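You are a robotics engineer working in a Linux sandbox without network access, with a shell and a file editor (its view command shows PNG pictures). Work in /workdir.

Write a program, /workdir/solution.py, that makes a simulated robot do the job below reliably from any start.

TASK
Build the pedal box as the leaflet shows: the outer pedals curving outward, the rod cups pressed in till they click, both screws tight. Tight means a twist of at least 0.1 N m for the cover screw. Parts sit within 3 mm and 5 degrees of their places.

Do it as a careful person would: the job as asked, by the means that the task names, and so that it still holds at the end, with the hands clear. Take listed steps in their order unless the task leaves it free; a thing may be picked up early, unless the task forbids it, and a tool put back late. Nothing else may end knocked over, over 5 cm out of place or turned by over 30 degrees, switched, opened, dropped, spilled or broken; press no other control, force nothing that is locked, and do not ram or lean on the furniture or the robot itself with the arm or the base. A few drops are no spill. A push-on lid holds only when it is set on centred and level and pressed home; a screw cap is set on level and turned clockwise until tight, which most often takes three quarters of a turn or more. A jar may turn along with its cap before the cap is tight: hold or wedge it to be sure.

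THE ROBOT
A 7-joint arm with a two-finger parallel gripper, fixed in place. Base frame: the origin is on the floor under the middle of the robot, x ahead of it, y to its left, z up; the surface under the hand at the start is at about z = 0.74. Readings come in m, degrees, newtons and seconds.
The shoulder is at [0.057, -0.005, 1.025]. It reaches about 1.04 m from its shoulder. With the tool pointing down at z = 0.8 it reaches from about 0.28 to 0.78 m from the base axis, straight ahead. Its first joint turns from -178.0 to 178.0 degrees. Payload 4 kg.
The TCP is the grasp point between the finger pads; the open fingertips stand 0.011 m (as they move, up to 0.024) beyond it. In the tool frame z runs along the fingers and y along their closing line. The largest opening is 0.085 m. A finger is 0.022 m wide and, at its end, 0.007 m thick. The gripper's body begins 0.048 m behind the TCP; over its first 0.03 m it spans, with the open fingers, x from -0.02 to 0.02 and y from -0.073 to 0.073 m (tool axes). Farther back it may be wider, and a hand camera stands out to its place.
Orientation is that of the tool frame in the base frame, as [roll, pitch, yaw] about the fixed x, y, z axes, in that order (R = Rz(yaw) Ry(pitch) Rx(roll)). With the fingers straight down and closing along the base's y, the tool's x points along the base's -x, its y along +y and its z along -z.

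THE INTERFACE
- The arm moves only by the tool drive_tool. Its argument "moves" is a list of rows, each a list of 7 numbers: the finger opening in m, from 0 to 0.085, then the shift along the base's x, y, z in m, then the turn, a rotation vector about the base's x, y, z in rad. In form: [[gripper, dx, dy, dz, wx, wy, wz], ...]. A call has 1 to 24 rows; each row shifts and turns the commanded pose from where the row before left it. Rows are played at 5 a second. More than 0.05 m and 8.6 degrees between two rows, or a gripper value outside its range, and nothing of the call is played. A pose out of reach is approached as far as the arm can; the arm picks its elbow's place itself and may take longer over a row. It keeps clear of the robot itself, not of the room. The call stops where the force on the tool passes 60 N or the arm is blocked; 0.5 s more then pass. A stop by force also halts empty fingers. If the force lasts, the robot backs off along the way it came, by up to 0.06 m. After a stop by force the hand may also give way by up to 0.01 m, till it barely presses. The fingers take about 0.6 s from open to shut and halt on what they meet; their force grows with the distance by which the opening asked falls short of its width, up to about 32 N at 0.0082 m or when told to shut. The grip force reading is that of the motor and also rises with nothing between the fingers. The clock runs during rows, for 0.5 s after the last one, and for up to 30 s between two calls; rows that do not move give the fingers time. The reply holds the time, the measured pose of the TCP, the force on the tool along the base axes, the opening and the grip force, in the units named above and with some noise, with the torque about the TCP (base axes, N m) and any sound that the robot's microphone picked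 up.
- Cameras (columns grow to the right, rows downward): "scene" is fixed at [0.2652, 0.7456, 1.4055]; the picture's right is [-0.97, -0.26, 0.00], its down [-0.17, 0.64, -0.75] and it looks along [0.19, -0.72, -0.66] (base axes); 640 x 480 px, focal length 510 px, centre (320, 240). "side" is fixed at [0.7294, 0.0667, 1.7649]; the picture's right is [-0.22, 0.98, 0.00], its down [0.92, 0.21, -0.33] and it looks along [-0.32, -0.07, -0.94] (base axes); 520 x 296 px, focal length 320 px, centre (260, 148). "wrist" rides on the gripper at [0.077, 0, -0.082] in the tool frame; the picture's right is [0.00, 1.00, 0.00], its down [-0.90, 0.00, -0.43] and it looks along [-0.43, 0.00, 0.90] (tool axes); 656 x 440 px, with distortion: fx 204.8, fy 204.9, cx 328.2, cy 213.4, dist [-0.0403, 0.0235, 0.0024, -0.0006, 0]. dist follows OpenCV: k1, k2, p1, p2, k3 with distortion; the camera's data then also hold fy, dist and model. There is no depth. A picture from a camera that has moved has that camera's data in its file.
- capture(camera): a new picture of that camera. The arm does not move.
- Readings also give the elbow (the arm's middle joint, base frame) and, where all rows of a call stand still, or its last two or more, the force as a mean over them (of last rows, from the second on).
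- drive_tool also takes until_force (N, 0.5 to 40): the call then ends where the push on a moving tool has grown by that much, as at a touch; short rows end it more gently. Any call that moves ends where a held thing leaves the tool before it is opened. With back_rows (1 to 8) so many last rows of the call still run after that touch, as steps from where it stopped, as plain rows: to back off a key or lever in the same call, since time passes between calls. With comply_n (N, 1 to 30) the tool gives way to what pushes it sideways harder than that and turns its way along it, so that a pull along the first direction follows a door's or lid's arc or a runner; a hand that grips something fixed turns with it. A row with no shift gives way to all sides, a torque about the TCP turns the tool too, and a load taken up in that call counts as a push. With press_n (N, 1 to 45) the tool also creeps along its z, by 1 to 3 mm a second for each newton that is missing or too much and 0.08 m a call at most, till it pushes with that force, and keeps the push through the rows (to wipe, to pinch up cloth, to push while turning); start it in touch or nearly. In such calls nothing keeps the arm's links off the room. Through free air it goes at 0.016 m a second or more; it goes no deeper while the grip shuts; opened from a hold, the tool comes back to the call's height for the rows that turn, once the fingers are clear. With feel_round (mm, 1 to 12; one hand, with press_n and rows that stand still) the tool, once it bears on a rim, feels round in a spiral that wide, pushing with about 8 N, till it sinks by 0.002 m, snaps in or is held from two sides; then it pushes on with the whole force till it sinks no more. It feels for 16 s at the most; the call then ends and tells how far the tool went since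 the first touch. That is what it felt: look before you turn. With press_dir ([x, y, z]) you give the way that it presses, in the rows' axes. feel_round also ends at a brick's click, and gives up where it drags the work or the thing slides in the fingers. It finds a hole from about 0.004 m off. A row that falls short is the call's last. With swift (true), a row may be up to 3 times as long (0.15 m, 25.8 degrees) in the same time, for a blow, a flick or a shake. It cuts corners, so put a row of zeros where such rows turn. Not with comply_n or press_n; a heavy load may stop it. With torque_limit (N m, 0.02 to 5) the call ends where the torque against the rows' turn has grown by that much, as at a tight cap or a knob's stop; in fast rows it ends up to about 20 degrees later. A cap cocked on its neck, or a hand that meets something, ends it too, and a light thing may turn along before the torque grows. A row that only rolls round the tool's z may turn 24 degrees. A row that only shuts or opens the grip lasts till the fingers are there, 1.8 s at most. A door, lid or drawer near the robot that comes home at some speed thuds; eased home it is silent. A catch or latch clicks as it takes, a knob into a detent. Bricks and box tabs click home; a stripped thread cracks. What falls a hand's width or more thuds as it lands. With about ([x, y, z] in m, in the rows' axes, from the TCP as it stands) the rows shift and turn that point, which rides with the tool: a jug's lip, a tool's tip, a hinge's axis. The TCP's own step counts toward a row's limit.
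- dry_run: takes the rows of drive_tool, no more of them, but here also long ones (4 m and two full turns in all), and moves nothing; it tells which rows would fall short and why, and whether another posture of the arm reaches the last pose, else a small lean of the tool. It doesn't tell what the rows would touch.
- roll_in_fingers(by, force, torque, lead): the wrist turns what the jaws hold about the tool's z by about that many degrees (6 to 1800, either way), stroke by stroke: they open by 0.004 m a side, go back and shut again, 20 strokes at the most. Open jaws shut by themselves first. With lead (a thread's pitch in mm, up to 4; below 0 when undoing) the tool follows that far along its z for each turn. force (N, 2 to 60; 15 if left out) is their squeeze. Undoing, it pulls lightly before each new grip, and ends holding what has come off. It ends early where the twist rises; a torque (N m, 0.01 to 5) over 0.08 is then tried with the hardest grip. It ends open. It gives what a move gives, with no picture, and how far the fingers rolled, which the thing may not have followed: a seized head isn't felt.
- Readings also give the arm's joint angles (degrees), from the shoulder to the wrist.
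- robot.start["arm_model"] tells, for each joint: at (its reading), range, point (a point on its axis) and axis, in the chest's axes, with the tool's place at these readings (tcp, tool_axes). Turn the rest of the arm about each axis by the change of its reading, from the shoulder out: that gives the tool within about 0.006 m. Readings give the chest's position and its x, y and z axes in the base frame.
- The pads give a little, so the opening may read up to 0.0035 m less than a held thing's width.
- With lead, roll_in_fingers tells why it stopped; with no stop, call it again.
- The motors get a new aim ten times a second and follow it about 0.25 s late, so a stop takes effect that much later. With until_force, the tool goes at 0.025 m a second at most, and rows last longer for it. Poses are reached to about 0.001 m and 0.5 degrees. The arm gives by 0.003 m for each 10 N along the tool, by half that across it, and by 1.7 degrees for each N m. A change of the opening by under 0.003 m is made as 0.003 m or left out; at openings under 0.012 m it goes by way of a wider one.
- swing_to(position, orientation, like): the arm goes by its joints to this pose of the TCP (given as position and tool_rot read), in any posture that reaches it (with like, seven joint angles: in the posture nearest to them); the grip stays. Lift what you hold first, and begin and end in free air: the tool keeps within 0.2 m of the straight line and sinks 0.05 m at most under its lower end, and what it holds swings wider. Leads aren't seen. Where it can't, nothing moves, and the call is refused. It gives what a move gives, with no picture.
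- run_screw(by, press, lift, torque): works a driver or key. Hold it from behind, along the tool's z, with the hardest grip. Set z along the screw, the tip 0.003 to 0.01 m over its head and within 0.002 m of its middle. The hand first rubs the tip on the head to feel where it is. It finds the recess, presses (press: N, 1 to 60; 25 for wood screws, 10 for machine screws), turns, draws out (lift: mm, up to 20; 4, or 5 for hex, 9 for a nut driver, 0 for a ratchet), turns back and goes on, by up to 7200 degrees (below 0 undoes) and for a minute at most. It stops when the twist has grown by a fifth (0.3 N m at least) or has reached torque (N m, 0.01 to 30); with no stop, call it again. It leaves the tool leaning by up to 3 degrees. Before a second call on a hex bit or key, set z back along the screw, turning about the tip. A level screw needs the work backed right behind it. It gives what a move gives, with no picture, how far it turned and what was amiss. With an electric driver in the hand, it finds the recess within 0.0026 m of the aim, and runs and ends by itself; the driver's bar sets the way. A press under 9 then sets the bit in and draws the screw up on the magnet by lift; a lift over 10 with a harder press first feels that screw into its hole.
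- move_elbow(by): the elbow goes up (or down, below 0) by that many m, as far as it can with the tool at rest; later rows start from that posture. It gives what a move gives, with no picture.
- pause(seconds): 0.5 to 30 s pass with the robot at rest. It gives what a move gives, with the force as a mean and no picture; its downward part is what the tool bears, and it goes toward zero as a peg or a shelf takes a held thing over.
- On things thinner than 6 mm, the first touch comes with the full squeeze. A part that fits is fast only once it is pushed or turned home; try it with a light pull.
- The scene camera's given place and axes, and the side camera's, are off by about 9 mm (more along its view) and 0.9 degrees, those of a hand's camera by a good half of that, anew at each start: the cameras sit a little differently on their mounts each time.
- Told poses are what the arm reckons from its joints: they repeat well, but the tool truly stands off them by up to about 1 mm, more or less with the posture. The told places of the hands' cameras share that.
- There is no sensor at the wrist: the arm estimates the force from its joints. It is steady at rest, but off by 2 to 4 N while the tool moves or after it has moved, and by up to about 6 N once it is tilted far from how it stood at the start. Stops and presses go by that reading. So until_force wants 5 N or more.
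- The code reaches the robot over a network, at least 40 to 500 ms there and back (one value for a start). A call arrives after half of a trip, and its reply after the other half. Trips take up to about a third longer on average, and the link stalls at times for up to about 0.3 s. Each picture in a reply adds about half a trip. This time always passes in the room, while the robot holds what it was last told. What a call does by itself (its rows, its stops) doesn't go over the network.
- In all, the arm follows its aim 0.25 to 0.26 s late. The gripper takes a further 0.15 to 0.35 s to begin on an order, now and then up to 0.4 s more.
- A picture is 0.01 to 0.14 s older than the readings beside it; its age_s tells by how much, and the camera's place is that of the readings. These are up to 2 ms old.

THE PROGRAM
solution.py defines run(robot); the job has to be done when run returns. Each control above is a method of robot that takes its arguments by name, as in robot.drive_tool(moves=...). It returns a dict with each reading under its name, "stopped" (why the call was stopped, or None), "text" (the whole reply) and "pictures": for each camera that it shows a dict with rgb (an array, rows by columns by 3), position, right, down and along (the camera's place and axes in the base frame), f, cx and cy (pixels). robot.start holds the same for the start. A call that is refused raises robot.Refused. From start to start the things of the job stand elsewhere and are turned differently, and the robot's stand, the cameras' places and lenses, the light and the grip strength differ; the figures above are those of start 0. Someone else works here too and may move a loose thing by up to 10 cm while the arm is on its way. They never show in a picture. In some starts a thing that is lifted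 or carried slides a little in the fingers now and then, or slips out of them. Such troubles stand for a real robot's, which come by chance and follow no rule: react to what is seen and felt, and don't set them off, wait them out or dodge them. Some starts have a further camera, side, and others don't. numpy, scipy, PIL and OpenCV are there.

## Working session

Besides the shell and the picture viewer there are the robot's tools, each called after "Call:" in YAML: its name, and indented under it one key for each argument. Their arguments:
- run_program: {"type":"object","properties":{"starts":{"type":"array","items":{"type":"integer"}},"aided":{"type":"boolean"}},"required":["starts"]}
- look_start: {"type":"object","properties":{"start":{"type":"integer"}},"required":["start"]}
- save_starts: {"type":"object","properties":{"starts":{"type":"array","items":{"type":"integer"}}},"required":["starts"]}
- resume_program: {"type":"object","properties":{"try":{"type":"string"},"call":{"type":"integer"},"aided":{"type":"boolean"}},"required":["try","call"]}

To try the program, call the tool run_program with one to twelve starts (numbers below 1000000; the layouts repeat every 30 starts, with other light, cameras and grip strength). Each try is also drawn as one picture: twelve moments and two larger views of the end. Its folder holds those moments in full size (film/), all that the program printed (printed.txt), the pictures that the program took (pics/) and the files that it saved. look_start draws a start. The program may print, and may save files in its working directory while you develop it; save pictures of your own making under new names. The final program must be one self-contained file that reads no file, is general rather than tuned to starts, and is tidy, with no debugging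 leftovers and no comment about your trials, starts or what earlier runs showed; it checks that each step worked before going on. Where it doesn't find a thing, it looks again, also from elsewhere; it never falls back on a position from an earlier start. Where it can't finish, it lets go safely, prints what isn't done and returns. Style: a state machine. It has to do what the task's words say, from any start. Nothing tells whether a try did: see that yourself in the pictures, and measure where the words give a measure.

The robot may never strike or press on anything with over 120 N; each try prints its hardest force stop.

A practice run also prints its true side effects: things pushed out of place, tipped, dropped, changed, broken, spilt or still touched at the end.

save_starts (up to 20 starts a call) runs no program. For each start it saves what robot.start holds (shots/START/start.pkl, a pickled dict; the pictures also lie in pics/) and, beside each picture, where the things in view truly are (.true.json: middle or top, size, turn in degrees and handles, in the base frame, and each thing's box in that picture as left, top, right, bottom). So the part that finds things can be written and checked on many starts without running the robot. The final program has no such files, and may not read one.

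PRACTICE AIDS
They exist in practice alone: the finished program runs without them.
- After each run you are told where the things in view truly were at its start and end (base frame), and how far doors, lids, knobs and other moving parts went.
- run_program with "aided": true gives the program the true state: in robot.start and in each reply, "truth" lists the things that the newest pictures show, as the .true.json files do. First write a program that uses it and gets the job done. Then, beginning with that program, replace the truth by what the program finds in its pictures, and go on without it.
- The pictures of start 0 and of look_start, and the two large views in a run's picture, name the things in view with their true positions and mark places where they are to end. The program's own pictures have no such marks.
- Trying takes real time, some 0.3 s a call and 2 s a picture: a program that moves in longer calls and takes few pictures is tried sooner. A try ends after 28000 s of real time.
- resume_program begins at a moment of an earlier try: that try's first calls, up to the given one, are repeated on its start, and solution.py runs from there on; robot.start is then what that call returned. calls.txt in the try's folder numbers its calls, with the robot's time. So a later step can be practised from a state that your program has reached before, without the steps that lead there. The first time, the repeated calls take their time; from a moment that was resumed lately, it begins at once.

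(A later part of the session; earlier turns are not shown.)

```bash
cd /workdir; ls dev; wc -l dev/m*.py
```

```text
a1.py
a2.py
ba0.py
base.py
c1.py
c2.py
dims.py
e1.py
e10.py
e11.py
e12.py
e13.py
e14.py
e15.py
e16.py
e2.py
e3.py
e4.py
e5.py
e6.py
e7.py
e8.py
e9.py
ed.py
ex.py
held.py
lib.py
m0_base.py
m1_cam.py
m2_shapes.py
m3_fit.py
m4_map.py
m5_world.py
m6_plan.py
m7_arm.py
m8_hand.py
m9_job.py
meas.py
mk.py
mkcal.py
mont.py
old_cal.py
rep.py
sim.py
slips.py
t.py
t2.py
t3.py
t4.py
t5.py
t6.py
t7.py
t8.py
wrap.py
  158 dev/m0_base.py
  123 dev/m1_cam.py
  161 dev/m2_shapes.py
  133 dev/m3_fit.py
  193 dev/m4_map.py
  262 dev/m5_world.py
  267 dev/m6_plan.py
  104 dev/m7_arm.py
  312 dev/m8_hand.py
  182 dev/m9_job.py
   39 dev/meas.py
   20 dev/mk.py
    6 dev/mkcal.py
   18 dev/mont.py
 1978 total
```

```bash
cd /workdir/dev; cat m0_base.py m1_cam.py m2_shapes.py
```

```text
import contextlib
import copy
import itertools
import math
from dataclasses import dataclass
from functools import cached_property, lru_cache

import cv2
import numpy as np
from scipy import ndimage, optimize
from scipy.spatial import ConvexHull
from scipy.spatial.transform import Rotation

TABLE = 0.74
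BENCH = ((0.24, 0.94), (-0.44, 0.68))
X, Y, Z = np.eye(3)


class Trouble(Exception):
    """A step did not come out as it should."""


# ---------------------------------------------------------------- geometry

def unit(v):
    v = np.asarray(v, float)
    return v / np.linalg.norm(v, axis=-1, keepdims=True)


def rot(axis, degrees):
    return Rotation.from_rotvec(unit(axis) * math.radians(degrees)).as_matrix()


def pose(p=(0, 0, 0), R=np.eye(3)):
    T = np.eye(4)
    T[:3, :3], T[:3, 3] = R, p
    return T


def flat_pose(x, y, yaw, z=TABLE):
    return pose((x, y, z), rot(Z, yaw))


def inv(T):
    return pose(-T[:3, :3].T @ T[:3, 3], T[:3, :3].T)


def apply(T, points):
    return np.asarray(points, float) @ T[:3, :3].T + T[:3, 3]


def shifted(T, by):
    return pose(T[:3, 3] + by, T[:3, :3])


def twist_pose(v):
    """Pose from a shift (first three numbers) and a rotation vector."""
    return pose(v[:3], Rotation.from_rotvec(v[3:]).as_matrix())


def turn_between(A, B):
    """Rotation vector, in base axes, that turns the axes of A into those of B."""
    return Rotation.from_matrix(B[:3, :3] @ A[:3, :3].T).as_rotvec()


def heading(v):
    return math.degrees(math.atan2(v[1], v[0]))


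def level(degrees):
    return np.array([math.cos(math.radians(degrees)), math.sin(math.radians(degrees)), 0.0])


def axis_pose(p, yaw, pitch):
    """Pose whose z points along `yaw`, raised by `pitch` from level, and whose y is level."""
    return pose(p, rot(Z, yaw) @ rot(Y, 90 - pitch))


def hand_axes(yaw, lean=0.0):
    """Tool axes that point down, with the camera behind the hand as seen along `yaw`.
    A positive lean swings the fingertips ahead, which lowers the camera."""
    return rot(Z, yaw) @ rot(Y, -lean) @ np.diag([-1.0, 1.0, -1.0])


# ---------------------------------------------------------------- arm kinematics

class Kinematics:
    """The arm as shoulder, elbow and wrist; good enough to choose among postures."""

    def __init__(self, start):
        model = start["arm_model"]
        points = np.array(model["point"] + [model["tcp"]]) + start["chest position"]
        self.limits = np.array(model["range"], float)
        self.shoulder = np.array([points[0, 0], points[0, 1], points[1, 2]])
        self.upper = np.linalg.norm(points[3] - points[1])
        self.fore = np.linalg.norm(points[5] - points[3])
        self.hand = np.linalg.norm(points[7] - points[5])

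    @staticmethod
    def _turns(axis, angles):
        c, s = np.cos(angles), np.sin(angles)
        i, j = (0, 1) if axis == "z" else (2, 0)
        R = np.tile(np.eye(3), (len(angles), 1, 1))
        R[:, i, i], R[:, i, j], R[:, j, i], R[:, j, j] = c, -s, s, c
        return R

    def forward(self, q):
        """Elbows, wrists, TCPs and tool axes for rows of joint angles."""
        q = np.radians(np.atleast_2d(q))
        R = self._turns("z", q[:, 0]) @ self._turns("y", q[:, 1])
        elbow = self.shoulder + self.upper * R[:, :, 2]
        R = R @ self._turns("z", -q[:, 2]) @ self._turns("y", q[:, 3])
        wrist = elbow + self.fore * R[:, :, 2]
        R = R @ self._turns("z", -q[:, 4]) @ self._turns("y", q[:, 5]) @ self._turns("z", -q[:, 6])
        return elbow, wrist, wrist + self.hand * R[:, :, 2], R * [-1, -1, 1]

    def postures(self, T, swivel=np.radians(np.arange(-70, 71, 10))):
        """Joint angles that reach T, a row for each swivel of the elbow away from straight up. The wrist always bends
        the same way, so that no move between two postures has to stretch it."""
        wrist = T[:3, 3] - self.hand * T[:3, 2]
        span = np.linalg.norm(wrist - self.shoulder)
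        a, b = self.upper, self.fore
        if not abs(a - b) < span < a + b:
            return None
        along = (wrist - self.shoulder) / span
        up = unit(Z - along * along[2])
        side = np.cross(along, up)
        cos = (a * a + span * span - b * b) / (2 * a * span)
        u = cos * along + math.sqrt(1 - cos * cos) * (np.outer(np.cos(swivel), up) + np.outer(np.sin(swivel), side))
        q = np.zeros((len(swivel), 7))
        q[:, 0], q[:, 1] = np.arctan2(u[:, 1], u[:, 0]), np.arccos(u[:, 2])
        R = self._turns("z", q[:, 0]) @ self._turns("y", q[:, 1])
        f = np.einsum("nji,nj->ni", R, (along * span - a * u) / b)
        q[:, 2], q[:, 3] = -np.arctan2(f[:, 1], f[:, 0]), np.arccos(f[:, 2].clip(-1, 1))
        R = R @ self._turns("z", -q[:, 2]) @ self._turns("y", q[:, 3])
        M = R.transpose(0, 2, 1) @ (T[:3, :3] * [-1, -1, 1])
        q[:, 4] = -np.arctan2(M[:, 1, 2], M[:, 0, 2])
        q[:, 5] = np.arccos(M[:, 2, 2].clip(-1, 1))
        q[:, 6] = -np.arctan2(M[:, 2, 1], -M[:, 2, 0])
        return np.degrees(q)

    def spare(self, q):
        """How many degrees postures are away from the joints' ends and from a straight elbow or wrist."""
        ends = np.minimum(q - self.limits[:, 0], self.limits[:, 1] - q).min(axis=-1)
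        return np.min([ends, q[..., 3] - 12, q[..., 5] - 8], axis=0)

    def best(self, near, *poses, pull=1 / 400):
        """The least strained posture that serves all the poses, not too far from the angles `near`:
        (cost, angles at the first pose), or None."""
        rows = [self.postures(T) for T in poses]
        if any(q is None for q in rows):
            return None
        q = np.array(rows)
        spare = self.spare(q).min(axis=0) * (np.abs(q - q[0]).max(axis=(0, 2)) < 100)
        swivel = np.linspace(-1, 1, q.shape[1])
        cost = 1.5 * swivel ** 2 + 2 * (np.maximum(0, 25 - spare) / 20) ** 2 + np.abs(q[0] - near).max(axis=1) * pull
        k = np.argmin(np.where(spare > 4, cost, np.inf))
        return (float(cost[k]), q[0, k]) if spare[k] > 4 else None

# ---------------------------------------------------------------- pictures

class Camera:
    """What is known of the hand's camera: the error of its told place, and the table's hue as it sees it."""

    def __init__(self):
        self.correction = np.eye(4)
        self.hue = None


class View:
    """A picture of the hand's camera, with where the tool stood and how wide the fingers were."""

    def __init__(self, camera, data, tool, opening):
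        self.camera, self.tool, self.opening = camera, tool, opening
        self.rgb = np.asarray(data["rgb"], np.uint8)
        self.size = self.rgb.shape[:2]
        self.focal = np.array([data["f"], data.get("fy", data["f"])], float)
        self.centre = np.array([data["cx"], data["cy"]], float) - 0.5
        self.dist = np.array(data.get("dist", np.zeros(5)), float)
        axes = Rotation.from_matrix(np.array([data["right"], data["down"], data["along"]]).T).as_matrix()
        self.told = pose(data["position"], axes)

    @property
    def T(self):
        return self.told @ self.camera.correction

    @property
    def eye(self):
        return self.T[:3, 3]

    def project(self, points):
        local = apply(inv(self.T), points)
        depth = np.maximum(local[..., 2], 1e-4)
        x, y = local[..., 0] / depth, local[..., 1] / depth
        k1, k2, p1, p2, k3 = self.dist
        xx, yy = np.minimum(x * x, 3.0), np.minimum(y * y, 3.0)
        xy, r2 = np.clip(x * y, -3.0, 3.0), np.minimum(xx + yy, 4.0)
        radial = 1 + r2 * (k1 + r2 * (k2 + r2 * k3))
        u = x * radial + 2 * p1 * xy + p2 * (r2 + 2 * xx)
        v = y * radial + p1 * (r2 + 2 * yy) + 2 * p2 * xy
        return np.stack([u, v], axis=-1) * self.focal + self.centre

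    def outline(self, shape, T):
        """Mask of the pixels that a shape covers."""
        mask = np.zeros(self.size, np.uint8)
        for solid in shape.solids:
            corners = apply(T, solid.corners)
            if apply(inv(self.T), corners)[:, 2].min() > 0.004:
                pixels = np.clip(self.project(corners), -2000, 2000)
                cv2.fillConvexPoly(mask, cv2.convexHull((pixels * 16).round().astype(np.int32)), 1, shift=4)
        return mask

    @cached_property
    def open(self):
        """1 where neither the hand nor the picture's rim is in the way."""
        hand = self.outline(hand_shape(round(self.opening * 1000)), self.tool)
        hand[0] = hand[-self.size[0] // 7:] = hand[:, [0, -1]] = 1
        return 1 - cv2.dilate(hand, disc(4))

    def without(self, shape, T):
        """This view with the pixels of a shape left out."""
        view = copy.copy(self)
        view.open = self.open * (1 - cv2.dilate(self.outline(shape, T), disc(3)))
        return view

    def bench_colours(self):
        """Colours of the pixels that look toward the bench."""
        pixels = self.project(bench_grid(0.006, TABLE)).reshape(-1, 2)
        colours = sample(self.rgb, pixels)[sample(self.open, pixels) > 0].astype(float)
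        return colours[(colours.min(axis=1) > 55) & (colours.max(axis=1) < 250)]

    @cached_property
    def table_colour(self):
        colours = self.bench_colours() / self.camera.hue
        levels = colours[np.ptp(colours, axis=1) < 0.06 * colours[:, 1], 1]
        return self.camera.hue * (densest(np.log(levels)[:, None], 0.12)[0] if len(levels) > 20 else 140)

    @cached_property
    def tones(self):
        """The picture in multiples of the table's colour."""
        return self.rgb / self.table_colour.astype(np.float32)

    @cached_property
    def hues(self):
        """A mask of 0 or 255 for each family of colours."""
        r, g, b = cv2.GaussianBlur(self.tones, (0, 0), 0.6).transpose(2, 0, 1) + 0.01
        plain = np.maximum(np.abs(r - g), np.abs(b - g))
        speck = np.abs(g * 100 / (cv2.medianBlur(np.minimum(g * 100, 255).astype(np.uint8), 25) + 0.5) - 1) > 0.13
        masks = {"table": (plain < 0.075 * g) & (g > 0.58) & (g < 1.25), "black": (g < 0.55) & (plain < 0.12),
                 "red": r > 1.8 * g, "warm": (r > 1.45 * b) & (r > g) & (r < 1.8 * g) & (r > 0.5),
                 "green": (g > 1.2 * r) & (g > b), "pale": (r > 1.065 * b) & (g > 0.5) | (g > 1.5),
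                 "lit": (g < 1.25) | (r > 1.45 * b)}
        masks["steel"] = masks["pale"] | speck & (r > 1.02 * b)
        masks["glint"] = cv2.morphologyEx(g, cv2.MORPH_TOPHAT, np.ones((45, 45))) > 0.17
        return {hue: mask * self.open * np.uint8(255) for hue, mask in masks.items()}


def disc(radius):
    return cv2.getStructuringElement(cv2.MORPH_ELLIPSE, (2 * radius + 1,) * 2)


def sample(image, pixels):
    """Values of an image at fractional pixels; zero outside."""
    flat = np.clip(pixels, -9, 9999).reshape(-1, 2).astype(np.float32)
    if not len(flat):
        return np.zeros(pixels.shape[:-1] + image.shape[2:], image.dtype)
    values = cv2.remap(image, np.resize(flat, (-(-len(flat) // 256), 256, 2)), None, cv2.INTER_LINEAR)
    return values.reshape((-1,) + image.shape[2:])[:len(flat)].reshape(pixels.shape[:-1] + image.shape[2:])


def bench_grid(cell, z):
    """Points over the part of the bench that the arm works on; rows follow x, columns y."""
    xs, ys = (np.arange(low, high, cell) for low, high in BENCH)
    return np.stack(np.meshgrid(xs, ys, [z], indexing="ij"), axis=-1)[:, :, 0]


def densest(logs, width):
    """The most frequent value among rows of logarithms."""
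    tries = logs[::max(1, len(logs) // 200)]
    middle = max(tries, key=lambda row: (np.abs(logs - row).max(axis=1) < width).sum())
    return np.exp(logs[np.abs(logs - middle).max(axis=1) < width].mean(axis=0))


# ---------------------------------------------------------------- shapes of the parts and of the hand

# Colours as multiples of the table's colour.
TONES = {"table": (0.85, 0.85, 0.85), "black": (0.35, 0.32, 0.3), "red": (0.8, 0.2, 0.2), "gold": (1.2, 0.92, 0.35),
         "wood": (1.0, 0.82, 0.55), "brown": (0.6, 0.42, 0.3), "green": (0.38, 0.72, 0.55),
         "lime": (0.6, 0.95, 0.5), "grey": (0.52, 0.48, 0.44), "steel": (0.91, 0.86, 0.78)}
COLOURS = list(TONES)


class Solid:
    """A convex body of one colour, given by its corners in millimetres."""

    def __init__(self, corners, colour):
        corners = np.asarray(corners, float).reshape(-1, 3) / 1000
        hull = ConvexHull(corners)
        self.colour = COLOURS.index(colour)
        self.corners = corners[hull.vertices]
        self.planes = np.unique(hull.equations.round(6), axis=0)
        self.middle = self.corners.mean(axis=0)
        self.radius = np.linalg.norm(self.corners - self.middle, axis=1).max()
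        self.triangles = corners[hull.simplices]
        normals = hull.equations[:, :3]
        self.edges = [(*corners[np.intersect1d(hull.simplices[i], hull.simplices[j])], normals[i], normals[j])
                      for i, row in enumerate(hull.neighbors) for j in row
                      if j > i and normals[i] @ normals[j] < 0.9999]


class Shape:
    """A rigid body made of solids."""

    def __init__(self, *solids):
        self.solids = solids
        self.corners = np.concatenate([solid.corners for solid in solids])
        self.middle = (self.corners.min(axis=0) + self.corners.max(axis=0)) / 2
        self.radius = np.linalg.norm(self.corners - self.middle, axis=1).max()

    @cached_property
    def edge_points(self):
        """Points along the edges: their places, directions, the normals of both faces, and their lengths."""
        rows = []
        for a, b, first, second in (edge for solid in self.solids for edge in solid.edges):
            length = np.linalg.norm(b - a)
            count = math.ceil(length / min(0.003, self.radius / 12))
            rows += [(*(a + (b - a) * (k + 0.5) / count), *unit(b - a), *first, *second, length / count)
                     for k in range(count)]
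        return np.split(np.array(rows), [3, 6, 9, 12], axis=1)

    def cloud(self, spacing):
        """Points spread over the surface; `spacing` gives their distance for a place."""
        points = [self.corners]
        for a, b, c in (triangle for solid in self.solids for triangle in solid.triangles):
            step = min(map(spacing, (a, b, c)))
            n = math.ceil(max(np.linalg.norm([b - a, c - a, c - b], axis=1)) / step)
            u, v = np.array([(i, j) for i in range(n + 1) for j in range(n + 1 - i)]).T / n
            spread = a + np.outer(u, b - a) + np.outer(v, c - a)
            points.append(spread[np.unique(np.floor(spread / step), axis=0, return_index=True)[1]])
        return np.concatenate(points)

    def cast(self, T, eye, rays, depth, colour):
        """Note in `depth` and `colour` where the unit rays from `eye` meet this shape sooner."""
        eye, rays = apply(inv(T), eye), rays @ T[:3, :3]
        for solid in self.solids:
            offset = solid.middle - eye
            near = np.flatnonzero((rays @ offset) ** 2 >= offset @ offset - solid.radius ** 2)
            slope = solid.planes[:, :3] @ rays[near].T + 1e-12
            t = -(solid.planes @ [*eye, 1])[:, None] / slope
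            enter = np.where(slope < 0, t, 0).max(axis=0)
            met = (enter < np.where(slope > 0, t, np.inf).min(axis=0)) & (enter < depth[near])
            depth[near[met]], colour[near[met]] = enter[met], solid.colour


def block(xs, ys, zs, colour):
    return Solid([(x, y, z) for x in xs for y in ys for z in zs], colour)


def lathe(profile, colour, x=0.0, y=0.0):
    """A round body about z, from pairs of height and radius."""
    return Solid([(x + r * math.cos(a), y + r * math.sin(a), z)
                  for z, r in profile for a in np.arange(20) * math.pi / 10], colour)


LANES = (-70, 0, 70)


def box_shape():
    """Origin under the middle of the body; +y points to the green shelf."""
    top = 54.8
    solids = [block((-129.8, 129.8), (-51.7, 51.7), (1, 14.4), "black"), block((-102, 102), (-38.6, 38.6), (14, 14.5), "wood"),
              block((-90, 90), (51.7, 92), (1, 21), "black"), block((-87, 87), (60.8, 91.6), (21, 23.8), "green")]
    for s in (-1, 1):
        solids += [block((s * 102.8, s * 129.8), (-51.7, 51.7), (14, top), "black"),
                   block((s * 102.6, s * 102.8), (-38.8, 38.8), (14, top), "wood"),
                   lathe(((top, 4), (63, 4), (65, 2.8)), "wood", s * 116, s * 33)]
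        for xs in ((-102.8, -82.6), (-57.4, -12.6), (12.6, 57.4), (82.6, 102.8)):
            solids += [block(xs, (s * 39, s * 51.7), (14, top), "black"), block(xs, (s * 38.8, s * 39), (14, top), "wood")]
        for x in LANES:
            solids += [block((x + s * 10, x + s * 12.6), (t * 38.8, t * 51.7), (20, 53), "red") for t in (-1, 1)]
            solids += [block((x + s * 10.6, x + s * 23.9), ys, (14.5, z), "brown")
                       for ys, z in (((4.2, 11.5), 48), ((11.5, 23.5), 32), ((23.5, 30.5), 48))]
    return Shape(*solids)


def pedal_shape(bend):
    """Origin under the pin; +y points to the rear, and the foot curves toward `bend` times +x."""
    def section(y, half, shift):
        return [(bend * shift + s * (half - inset), y, z) for s in (-1, 1) for inset, z in ((2, 0.5), (0, 3.5), (0, 10), (3, 14))]

    foot = [(-83, 9.4, 0), (-100, 10.7, 1), (-120, 14.9, 4.1), (-140, 18.9, 8.4), (-152, 19.3, 11.5), (-160, 15, 13.5), (-166, 7, 15)]
    pin = lathe(((-21, 3), (21, 3)), "steel").corners * 1000
    return Shape(block((-9.1, 9.1), (-83, 42.7), (0.5, 13.2), "gold"), block((-13.3, 13.3), (42.7, 73.2), (0.5, 13.5), "gold"),
                 Solid(pin[:, [2, 1, 0]] + (0, 0, 7), "steel"),
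                 *(Solid(section(*a) + section(*b), "gold") for a, b in zip(foot, foot[1:])))


def cover_shape():
    return Shape(block((-134, 134), (-55, 55), (0.3, 14.9), "black"), block((-36, 36), (-25, 25), (14.9, 21), "black"),
                 block((-21.6, 21.6), (-13.8, 13.8), (21, 55.3), "wood"))


def cup_shape():
    """Origin at the shoulder; the stem points to -z."""
    return Shape(lathe(((0, 8), (1, 9), (14.5, 9), (15.5, 8)), "black"), lathe(((-8.5, 3.4), (-7.5, 4.2), (0, 4.2)), "black"))


def screw_shape():
    """Origin under the head; the shank points to -z."""
    return Shape(lathe(((0, 5.25), (2.5, 5.25), (4.5, 3.5)), "steel"), lathe(((-20, 1.8), (-19, 2.5), (0, 2.5)), "steel"))


def driver_shape():
    """Origin at the tip; +z points to the handle's end."""
    return Shape(lathe(((0, 0.8), (4, 2.6), (13, 2.6)), "black"), lathe(((13, 2.6), (101, 2.6)), "steel"),
                 lathe(((100.5, 7), (103, 11.3), (110, 13), (126, 12.3)), "lime"),
                 lathe(((126, 12.3), (140, 15), (155, 16), (188, 16)), "grey"),
                 lathe(((188, 16), (195, 15), (201, 11), (204, 4)), "lime"))


def fingertip(opening):
    """How far the fingertips stand beyond the TCP."""
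    return math.sqrt(0.0575 ** 2 - (opening / 2 - 0.0057) ** 2) - 0.033


@lru_cache(maxsize=None)
def hand_shape(opening_mm):
    face, tip = opening_mm / 2, 1000 * fingertip(opening_mm / 1000)
    elbow = 65 + (opening_mm - 30) * 0.18

    def plate(half, side, outline):
        return Solid([(x, side * y, z) for x in (-half, half) for y, z in outline], "black")

    solids = [block((-20, 20), (-42, 42), (-105, -51), "black"), lathe(((-150, 38), (-100, 38)), "black"),
              lathe(((-310, 47), (-150, 47)), "black"), block((-55, -31), (-16, 16), (-122, -86), "black"),
              block((65, 100), (-14, 14), (-118, -86), "black"), block((37, 84), (-45, 45), (-172, -148), "black")]
    for side in (-1, 1):
        solids += [plate(11, side, ((face, tip), (face + 7.5, tip), (face + 13.5, tip - 7), (face + 13.5, tip - 38), (face, tip - 38))),
                   plate(14, side, ((face + 2, tip - 38), (face + 13.5, tip - 36), (face + 32, tip - 47), (elbow, -75),
                                    (elbow - 10, -85), (30, -80))),
                   plate(19.5, side, ((face + 1, tip - 46), (face + 13, tip - 46), (22, -64), (6, -60)))]
    return Shape(*solids)
```

```bash
cd /workdir/dev; cat m3_fit.py m4_map.py
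```

```text
# ---------------------------------------------------------------- fitting shapes to pictures

FLAT = (0.02, 0.02, 0, 0, 0, 0.3)
TUMBLED = (0.005, 0.005, 0.003, 0.3, 0.3, 0.3)
TONE_TABLE = np.array(list(TONES.values()))


def trace(scene, eye, rays):
    """Distance and colour of what the rays meet first among pairs of shape and pose."""
    depth, colour = np.full(len(rays), np.inf), np.zeros(len(rays), int)
    for shape, T in scene:
        shape.cast(T, eye, rays, depth, colour)
    return depth, colour


class Edges:
    """The borders between colours that a shape should show in a view."""

    def __init__(self, view, shape, T, others):
        self.view = view
        points, along, first, second, length = shape.edge_points
        look = apply(inv(T), view.eye) - points
        front, other = (first * look).sum(axis=1) > 0, (second * look).sum(axis=1) > 0
        keep = (front != other) | (front & ((first * second).sum(axis=1) < 0.5))
        keep[keep] = sample(view.open, view.project(apply(T, points[keep]))) > 0
        points, along, length = points[keep], along[keep] @ T[:3, :3].T, length[keep, 0]
        rays = apply(T, points) - view.eye
        distance = np.linalg.norm(rays, axis=1)
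        across = np.cross(rays / distance[:, None], along) + 1e-9
        nudges = np.array([-1.6, -0.15, 0.15, 1.6])[:, None, None] / view.focal[0]
        depth, colour = (v.reshape(4, -1) for v in trace(
            [(shape, T), *others], view.eye, unit(unit(rays) + nudges * unit(across)).reshape(-1, 3)))
        keep = (colour[0] == colour[1]) & (colour[1] != colour[2]) & (colour[2] == colour[3])
        keep &= depth[1:3].max(axis=0) > distance - 0.0015
        self.points, self.colours = points[keep], colour[1:3, keep]
        self.weight = (length * np.linalg.norm(across, axis=1) * view.focal[0] / distance)[keep]
        world = apply(T, self.points)
        pixels = view.project(world)
        tangent = unit(view.project(world + 1e-4 * along[keep]) - pixels + 1e-12)
        self.normal = tangent[:, ::-1] * (-1, 1)
        self.normal *= np.sign(((view.project(world + 1e-4 * across[keep]) - pixels) * self.normal).sum(axis=1))[:, None]

    def search(self, T, reach):
        """Look up to `reach` pixels across each border for the step between its two colours."""
        pixels = self.view.project(apply(T, self.points))
        offsets = np.arange(-reach - 1, reach + 1.1, 0.5)
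        lines = pixels[:, None] + offsets[:, None] * self.normal[:, None]
        tones = sample(self.view.tones, lines)
        change = TONE_TABLE[self.colours[1]] - TONE_TABLE[self.colours[0]]
        change = unit(change - 0.75 * change.mean(axis=1, keepdims=True))
        rise = np.einsum("nkc,nc->nk", tones[:, 2:] - tones[:, :-2], change)
        rise *= sample(self.view.open, lines[:, 1:-1])
        peaks = (rise[:, 1:-1] >= rise[:, :-2]) & (rise[:, 1:-1] > rise[:, 2:])
        best = np.argmax(peaks * rise[:, 1:-1] * np.exp(-(offsets[2:-2] / (reach + 1)) ** 2), axis=1)
        rows = np.arange(len(best))
        a, b, c = (rise[rows, best + k] for k in range(3))
        self.found = peaks[rows, best] & (b > np.where(np.isin(self.colours, (0, COLOURS.index("steel"))).all(axis=0), 0.014, 0.05))
        offset = offsets[best + 2] + 0.25 * (c - a) / np.maximum(2 * b - a - c, 1e-6) * self.found
        self.target = (pixels * self.normal).sum(axis=1) + offset

    def misses(self, world):
        return (self.view.project(world) * self.normal).sum(axis=-1) - self.target


def borders_of(views, body, T, others):
    """The Edges of pairs of shape and pose that make up one body at T, with their points in the body's frame."""
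    borders, scene = [], [(shape, T @ offset) for shape, offset in body]
    for view, (k, (shape, offset)) in itertools.product(views, enumerate(body)):
        edges = Edges(view, *scene[k], [*scene[:k], *scene[k + 1:], *others])
        edges.points = apply(offset, edges.points)
        borders += [edges] * bool(len(edges.points))
    return borders


def fit(views, shape, T, slack=FLAT, others=(), axes=np.eye(3), reaches=(6, 3, 2), riders=()):
    """Move a shape and its `riders` till their borders lie on those in the pictures. `slack` tells how far it may be
    off along and about `axes`. Gives the pose and the share of the borders that were found there, or None if too
    few are in view."""
    basis = np.kron(np.eye(2), axes) * slack
    start, middle, state = T, apply(T, shape.middle), np.zeros(6)
    for reach in reaches:
        borders = borders_of(views, [(shape, np.eye(4)), *riders], T, others)
        weight = np.concatenate([edges.weight for edges in borders] + [[]])
        if weight.sum() < 12:
            return T, None
        weight *= min(1, 40 / weight.sum())
        for _ in range(2):
            misses, slopes = [], []
            for edges in borders:
                edges.search(T, reach)
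                world = apply(T, edges.points)
                miss = edges.misses(world + 1e-5 * np.eye(4)[:, None, 1:])
                gradient = (miss[1:] - miss[0]).T / 1e-5
                misses.append(miss[0])
                slopes.append(np.c_[gradient, np.cross(world - middle, gradient)] @ basis)
            found = np.concatenate([edges.found for edges in borders])
            misses, slopes, step = np.concatenate(misses), np.concatenate(slopes), np.zeros(6)
            for scale in np.geomspace(reach / 2, reach / 6, 6):
                trust = found * weight / (1 + ((misses + slopes @ step) / scale) ** 2)
                step = -np.linalg.solve(slopes.T * trust @ slopes + np.eye(6), slopes.T * trust @ misses + state)
            state = state + step
            T = pose(middle) @ twist_pose(basis @ state) @ pose(-middle) @ start
    return T, float(weight[found & (np.abs(misses + slopes @ step) < 1)].sum() / weight.sum())


def calibrate(camera, views, scene):
    """Find the error of the camera's mount, along with the places of shapes that are known to rest on the table."""
    poses = [T for _, T in scene]
    for reach in (6, 4, 3, 2):
        sights = [(k, edges) for k, (shape, _) in enumerate(scene) for view in views
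                  if len((edges := Edges(view, shape, poses[k], [(s, T) for (s, _), T in zip(scene, poses) if s is not shape])).points)]
        for k, edges in sights:
            edges.search(poses[k], reach)
        correction = camera.correction

        def misses(x):
            camera.correction = correction @ twist_pose(x[:6])
            moved = [flat_pose(*v[:2], 0, 0) @ T @ pose(R=T[:3, :3].T @ rot(Z, 57 * v[2]) @ T[:3, :3])
                     for T, v in zip(poses, x[6:].reshape(-1, 3))]
            return moved, np.concatenate([edges.misses(apply(moved[k], edges.points))[edges.found] for k, edges in sights] + [x * 30])

        best = optimize.least_squares(lambda x: misses(x)[1], np.zeros(6 + 3 * len(scene)), loss="cauchy",
                                      f_scale=reach / 5, x_scale=0.001, max_nfev=8)
        poses = misses(best.x)[0]


def nearest(views, T, count):
    """The views that show a place largest."""
    place = T[:3, 3]
    showing = [view for view in views if sample(view.open, view.project(place[None]))[0]]
    return sorted(showing, key=lambda view: np.linalg.norm(view.eye - place))[:count]


# ---------------------------------------------------------------- finding things on the bench

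FAMILY = {"black": "black", "grey": "black", "red": "red", "gold": "warm", "wood": "warm", "brown": "warm",
          "green": "green", "lime": "green"}
LAYERS = np.array([0.004, 0.014, 0.022, 0.055])
CELL = 0.002
LEAFLET_WIDTH, LEAFLET_SLOPE, TALLEST, TALLEST_IN_FRONT = 0.42, 2.0, 0.27, 0.11
CORNER = np.array(BENCH)[:, 0]


def lattice(low, high):
    return np.stack(np.meshgrid(*(np.arange(a, b + 1e-6, CELL) for a, b in zip(low, high)), indexing="ij"), axis=-1)


def some(points):
    return np.random.default_rng(0).permutation(points)[:150]


def gather(field, cells, offsets):
    """The mean of a field over the offsets from each cell."""
    pad = int(np.abs(offsets).max() / CELL) + 1
    padded = np.pad(field, pad)
    strides = np.array(padded.strides) // padded.itemsize
    return padded.ravel()[((cells + pad) @ strides)[:, None] + (offsets / CELL).round().astype(int) @ strides].mean(axis=1)


def relief(scene, cell):
    """Heights over the table of pairs of shape and pose, on the grid of the bench."""
    heights = np.zeros(bench_grid(cell, 0).shape[:2], np.float32)
    for corners in sorted((apply(T, solid.corners) for shape, T in scene for solid in shape.solids), key=lambda c: c[:, 2].max()):
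        outline = ((corners[:, :2] - CORNER)[:, ::-1] / cell * 16).round().astype(np.int32)
        cv2.fillConvexPoly(heights, cv2.convexHull(outline), corners[:, 2].max() - TABLE, shift=4)
    return heights


def spots(fields, count):
    """Places of the clearest small blobs in some fields over the bench."""
    score = np.max([cv2.GaussianBlur(f, (0, 0), 2) - 1.3 * cv2.GaussianBlur(f, (0, 0), 8) for f in fields], axis=0)
    cells = np.argwhere((score == cv2.dilate(score, disc(6))) & (score > 0.12))
    return CORNER + CELL * cells[np.argsort(-score[tuple(cells.T)])[:count]]


class Survey:
    """Many views of the bench laid over each other, leaving out what the things in `known` cover."""

    def __init__(self, views, known=()):
        self.views, self.layers = views, {}
        covered = (sum((view.outline(*thing) for thing in known), np.zeros(view.size, np.uint8)) for view in views)
        self.free = [cv2.dilate(mask, disc(2)) == 0 for mask in covered]

    def worth(self, view, points):
        """How much a view counts for each point."""
        rays = points - view.eye
        return (rays[..., 2] ** 2 / (rays ** 2).sum(axis=-1)).astype(np.float32)

    def shares(self, points, *families):
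        """For each family of colours, the share of the views that see it at the points."""
        sums = 0
        for view, free in zip(self.views, self.free):
            pixels, worth = view.project(points), self.worth(view, points)
            sums = sums + np.array([sample(view.hues[name] * free, pixels) for name in ("lit", *families)]) * worth
        return sums[1:] / (sums[0] + 25)

    def layer(self, k, family):
        if k not in self.layers:
            families = list(self.views[0].hues)
            self.layers[k] = dict(zip(families, self.shares(bench_grid(CELL, TABLE + LAYERS[k]), *families)))
        return self.layers[k][family]

    def flat_guesses(self, shape, rest, anchor, taken, count):
        """Poses on the table at which a shape's patches of colour match best; `anchor` is one of their families."""
        corners = apply(rest, shape.corners)
        grid = lattice((*corners.min(axis=0)[:2] - 0.012, 0), (*corners.max(axis=0)[:2] + 0.012, 0))[:, :, 0]
        depth, colour = (v.reshape(grid.shape[:2]) for v in trace([(shape, rest)], 50 * Z, unit(grid.reshape(-1, 3) - 50 * Z)))
        family = np.array([FAMILY.get(name, "") for name in COLOURS])[colour]
        layer = np.abs(np.maximum(50 - depth, 0)[..., None] - LAYERS).argmin(axis=-1)
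        patches = []
        for k, name in itertools.product(range(len(LAYERS)), ("black", "warm", "green")):
            patch = (family == name) & (layer == k)
            inner = grid[ndimage.binary_erosion(patch)]
            outer = grid[ndimage.binary_dilation(patch, iterations=4) & ~ndimage.binary_dilation(family == name)]
            if min(len(inner), len(outer)) > 40:
                patches.append((self.layer(k, name), some(inner), some(outer)))
                if name == anchor:
                    pivot = inner[np.linalg.norm(inner - inner.mean(axis=0), axis=1).argmin()]
                    cells = np.argwhere((self.layer(k, name) * ~taken)[::2, ::2] > 0.5) * 2
        yaws = np.arange(0, 360, 3)
        scores = np.array([np.mean([gather(field, cells, (inner - pivot) @ R.T) - gather(field, cells, (outer - pivot) @ R.T)
                                    for field, inner, outer in patches], axis=0) for R in (rot(Z, yaw)[:2] for yaw in yaws)])
        guesses = []
        while len(guesses) < count and scores.size and scores.max() > 0.15:
            i, j = np.unravel_index(scores.argmax(), scores.shape)
            guesses.append(flat_pose(*(CORNER + cells[j] * CELL), yaws[i]) @ pose(-pivot) @ rest)
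            scores[:, np.linalg.norm(cells - cells[j], axis=1) * CELL < 0.045] = 0
        return guesses

    def round_guesses(self, shape, family, place, pitches, heights):
        """Poses near a place at which a round shape best fills the room that the views leave for it, and how well."""
        body = lattice(shape.corners.min(axis=0) - 0.005, shape.corners.max(axis=0) + 0.005).reshape(-1, 3)
        gap = np.min([(body @ solid.planes[:, :3].T + solid.planes[:, 3]).max(axis=1) for solid in shape.solids], axis=0)
        inner, outer = some(body[gap < 0]) - shape.middle, some(body[(gap > 0.001) & (gap < 0.004)]) - shape.middle
        room = lattice((*place - 0.03, TABLE + heights[0] - 0.015), (*place + 0.03, TABLE + heights[1] + 0.018))
        field = self.shares(room, family)[0].clip(0, 1) ** 3 * (room[..., 2] > TABLE)
        cells = np.argwhere((np.linalg.norm(room[..., :2] - place, axis=-1) < 0.012)
                            & (room[..., 2] > TABLE + heights[0]) & (room[..., 2] < TABLE + heights[1]))
        turns = [axis_pose((0, 0, 0), yaw, pitch)[:3, :3] for pitch in pitches for yaw in range(0, 360 if abs(pitch) < 90 else 1, 15)]
        scores = np.array([gather(field, cells, inner @ R.T) - gather(field, cells, outer @ R.T) for R in turns])
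        guesses = []
        for i in np.argsort(-scores.max(axis=1)):
            if all(T[:3, 2] @ turns[i][:, 2] < 0.75 for T in guesses):
                guesses.append(pose(room[tuple(cells[scores[i].argmax()])] - turns[i] @ shape.middle, turns[i]))
        return guesses, scores.max()

    @cached_property
    def bare(self):
        """The cells at which the table's top shows."""
        return ndimage.binary_opening((self.layer(0, "table") > 0.3) & (self.layer(0, "pale") < 0.7))

    def beyond(self):
        """The cells short of the table's near edge."""
        first = cv2.morphologyEx(self.bare.astype(np.uint8), cv2.MORPH_OPEN, disc(10)).argmax(axis=0)
        columns = np.arange(len(first))
        run, rise, column, row = cv2.fitLine(np.c_[columns, first].astype(np.float32), cv2.DIST_WELSCH, 2, 0.01, 0.001)[:, 0]
        return np.arange(len(self.bare))[:, None] < row + 3 + (columns - column) * rise / run

    def clutter(self, taken, beyond):
        """The cells at which something else stands besides what has the `taken` ones."""
        labels, _ = ndimage.label(~self.bare & ~beyond & ~taken)
        apart = ndimage.distance_transform_edt(~taken)
        clutter = np.zeros(taken.shape, np.uint8)
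        for k, window in enumerate(ndimage.find_objects(labels), 1):
            cells = np.argwhere((labels[window] == k) & (apart[window] > 6)) + (window[0].start, window[1].start)
            if len(cells) > 30 and (np.ptp(cells, axis=0).max() > 18 or cells[:, 1].min() == 0) and apart[tuple(cells.T)].max() > 16:
                cv2.fillConvexPoly(clutter, cv2.convexHull(cells[:, ::-1]), 1)
        return clutter > 0

    def heights(self, clutter):
        """Upper bounds for the clutter's heights: it ends below the lines of sight that pass on to bare table."""
        heights = np.zeros(clutter.shape, np.float32)
        cells, bare = np.argwhere(clutter), (~clutter).astype(np.uint8)
        for z in np.arange(0.016, TALLEST + 0.01, 0.012):
            heights[tuple(cells.T)] = z
            points, sights = np.c_[CORNER + cells * CELL, np.full(len(cells), TABLE + z)], 0
            for view, free in zip(self.views, self.free):
                if view.eye[2] > TABLE + z + 0.03:
                    landing = view.eye + (points - view.eye) * (view.eye[2] - TABLE) / (view.eye[2] - TABLE - z)
                    clear = sample(view.hues["table"] * free, view.project(points)) / 255
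                    sights += clear * sample(bare, (landing[:, 1::-1] - CORNER[::-1]) / CELL)
            cells = cells[sights + np.zeros(len(cells)) < 0.9]
        return self.trim(heights)

    def leaflet(self):
        """The pose of the leaflet's front edge, the longest straight border beyond which the table is covered."""
        cells, half = np.argwhere(self.bare[:-1] & ~self.bare[1:]), LEAFLET_WIDTH / 2
        edge = np.c_[np.zeros(60), np.linspace(0.006 - half, half - 0.006, 60), np.zeros(60)]
        ends = np.array([(0.008, side * (half + off), 0) for side in (-1, 1) for off in (0.008, 0.014, 0.02)])
        covered, yaws = (~self.bare).astype(np.float32), np.arange(-25, 25.1, 0.5)
        scores = np.array([sum(weight * gather(covered, cells, points @ rot(Z, yaw)[:2].T) for weight, points in (
            (1, edge + 0.006 * X), (-1, edge - 0.002 * X), (0.3, np.r_[edge[:3], edge[-3:]] + 0.008 * X), (-0.3, ends))) for yaw in yaws])
        i, j = np.unravel_index(scores.argmax(), scores.shape)
        return flat_pose(*(CORNER + cells[j] * CELL), yaws[i]) if scores.max() > 0.8 else None

    def trim(self, heights):
        """Cut the heights down to the leaflet, which leans back from its front edge, and in front of it."""
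        front, grid = self.leaflet(), bench_grid(CELL, TABLE)
        if front is None:
            return heights
        local = apply(inv(front), grid)
        behind, beside = local[..., 0], np.abs(local[..., 1]) - LEAFLET_WIDTH / 2
        wedge = (beside < 0.008) * np.clip(0.014 + LEAFLET_SLOPE * behind, 0.004, TALLEST)
        heights = np.where((behind > -0.003) & (beside < 0.012 + 0.8 * np.minimum(behind, 0.14)), wedge, heights)
        return np.where(grid[..., 0] < front[0, 3], np.minimum(heights, TALLEST_IN_FRONT), heights).astype(np.float32)


class Rummage(Survey):
    """A Survey for one family of colours that looks onto and into the things of a scene, where they have other colours."""

    def __init__(self, views, scene, family):
        super().__init__(views)
        families = np.array([FAMILY.get(name, name) for name in COLOURS])
        self.scene = scene
        self.family, self.alike = ("glint", families != "black") if family == "steel" else (family, families == family)

    def shares(self, points, *_):
        return super().shares(points, self.family)

    def worth(self, view, points):
        rays = (points - view.eye).reshape(-1, 3)
        depth, colour = trace(self.scene, view.eye, unit(rays))
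        telling = (depth > np.linalg.norm(rays, axis=1)) & ~self.alike[colour]
        return super().worth(view, points) * telling.reshape(points.shape[:-1])
```

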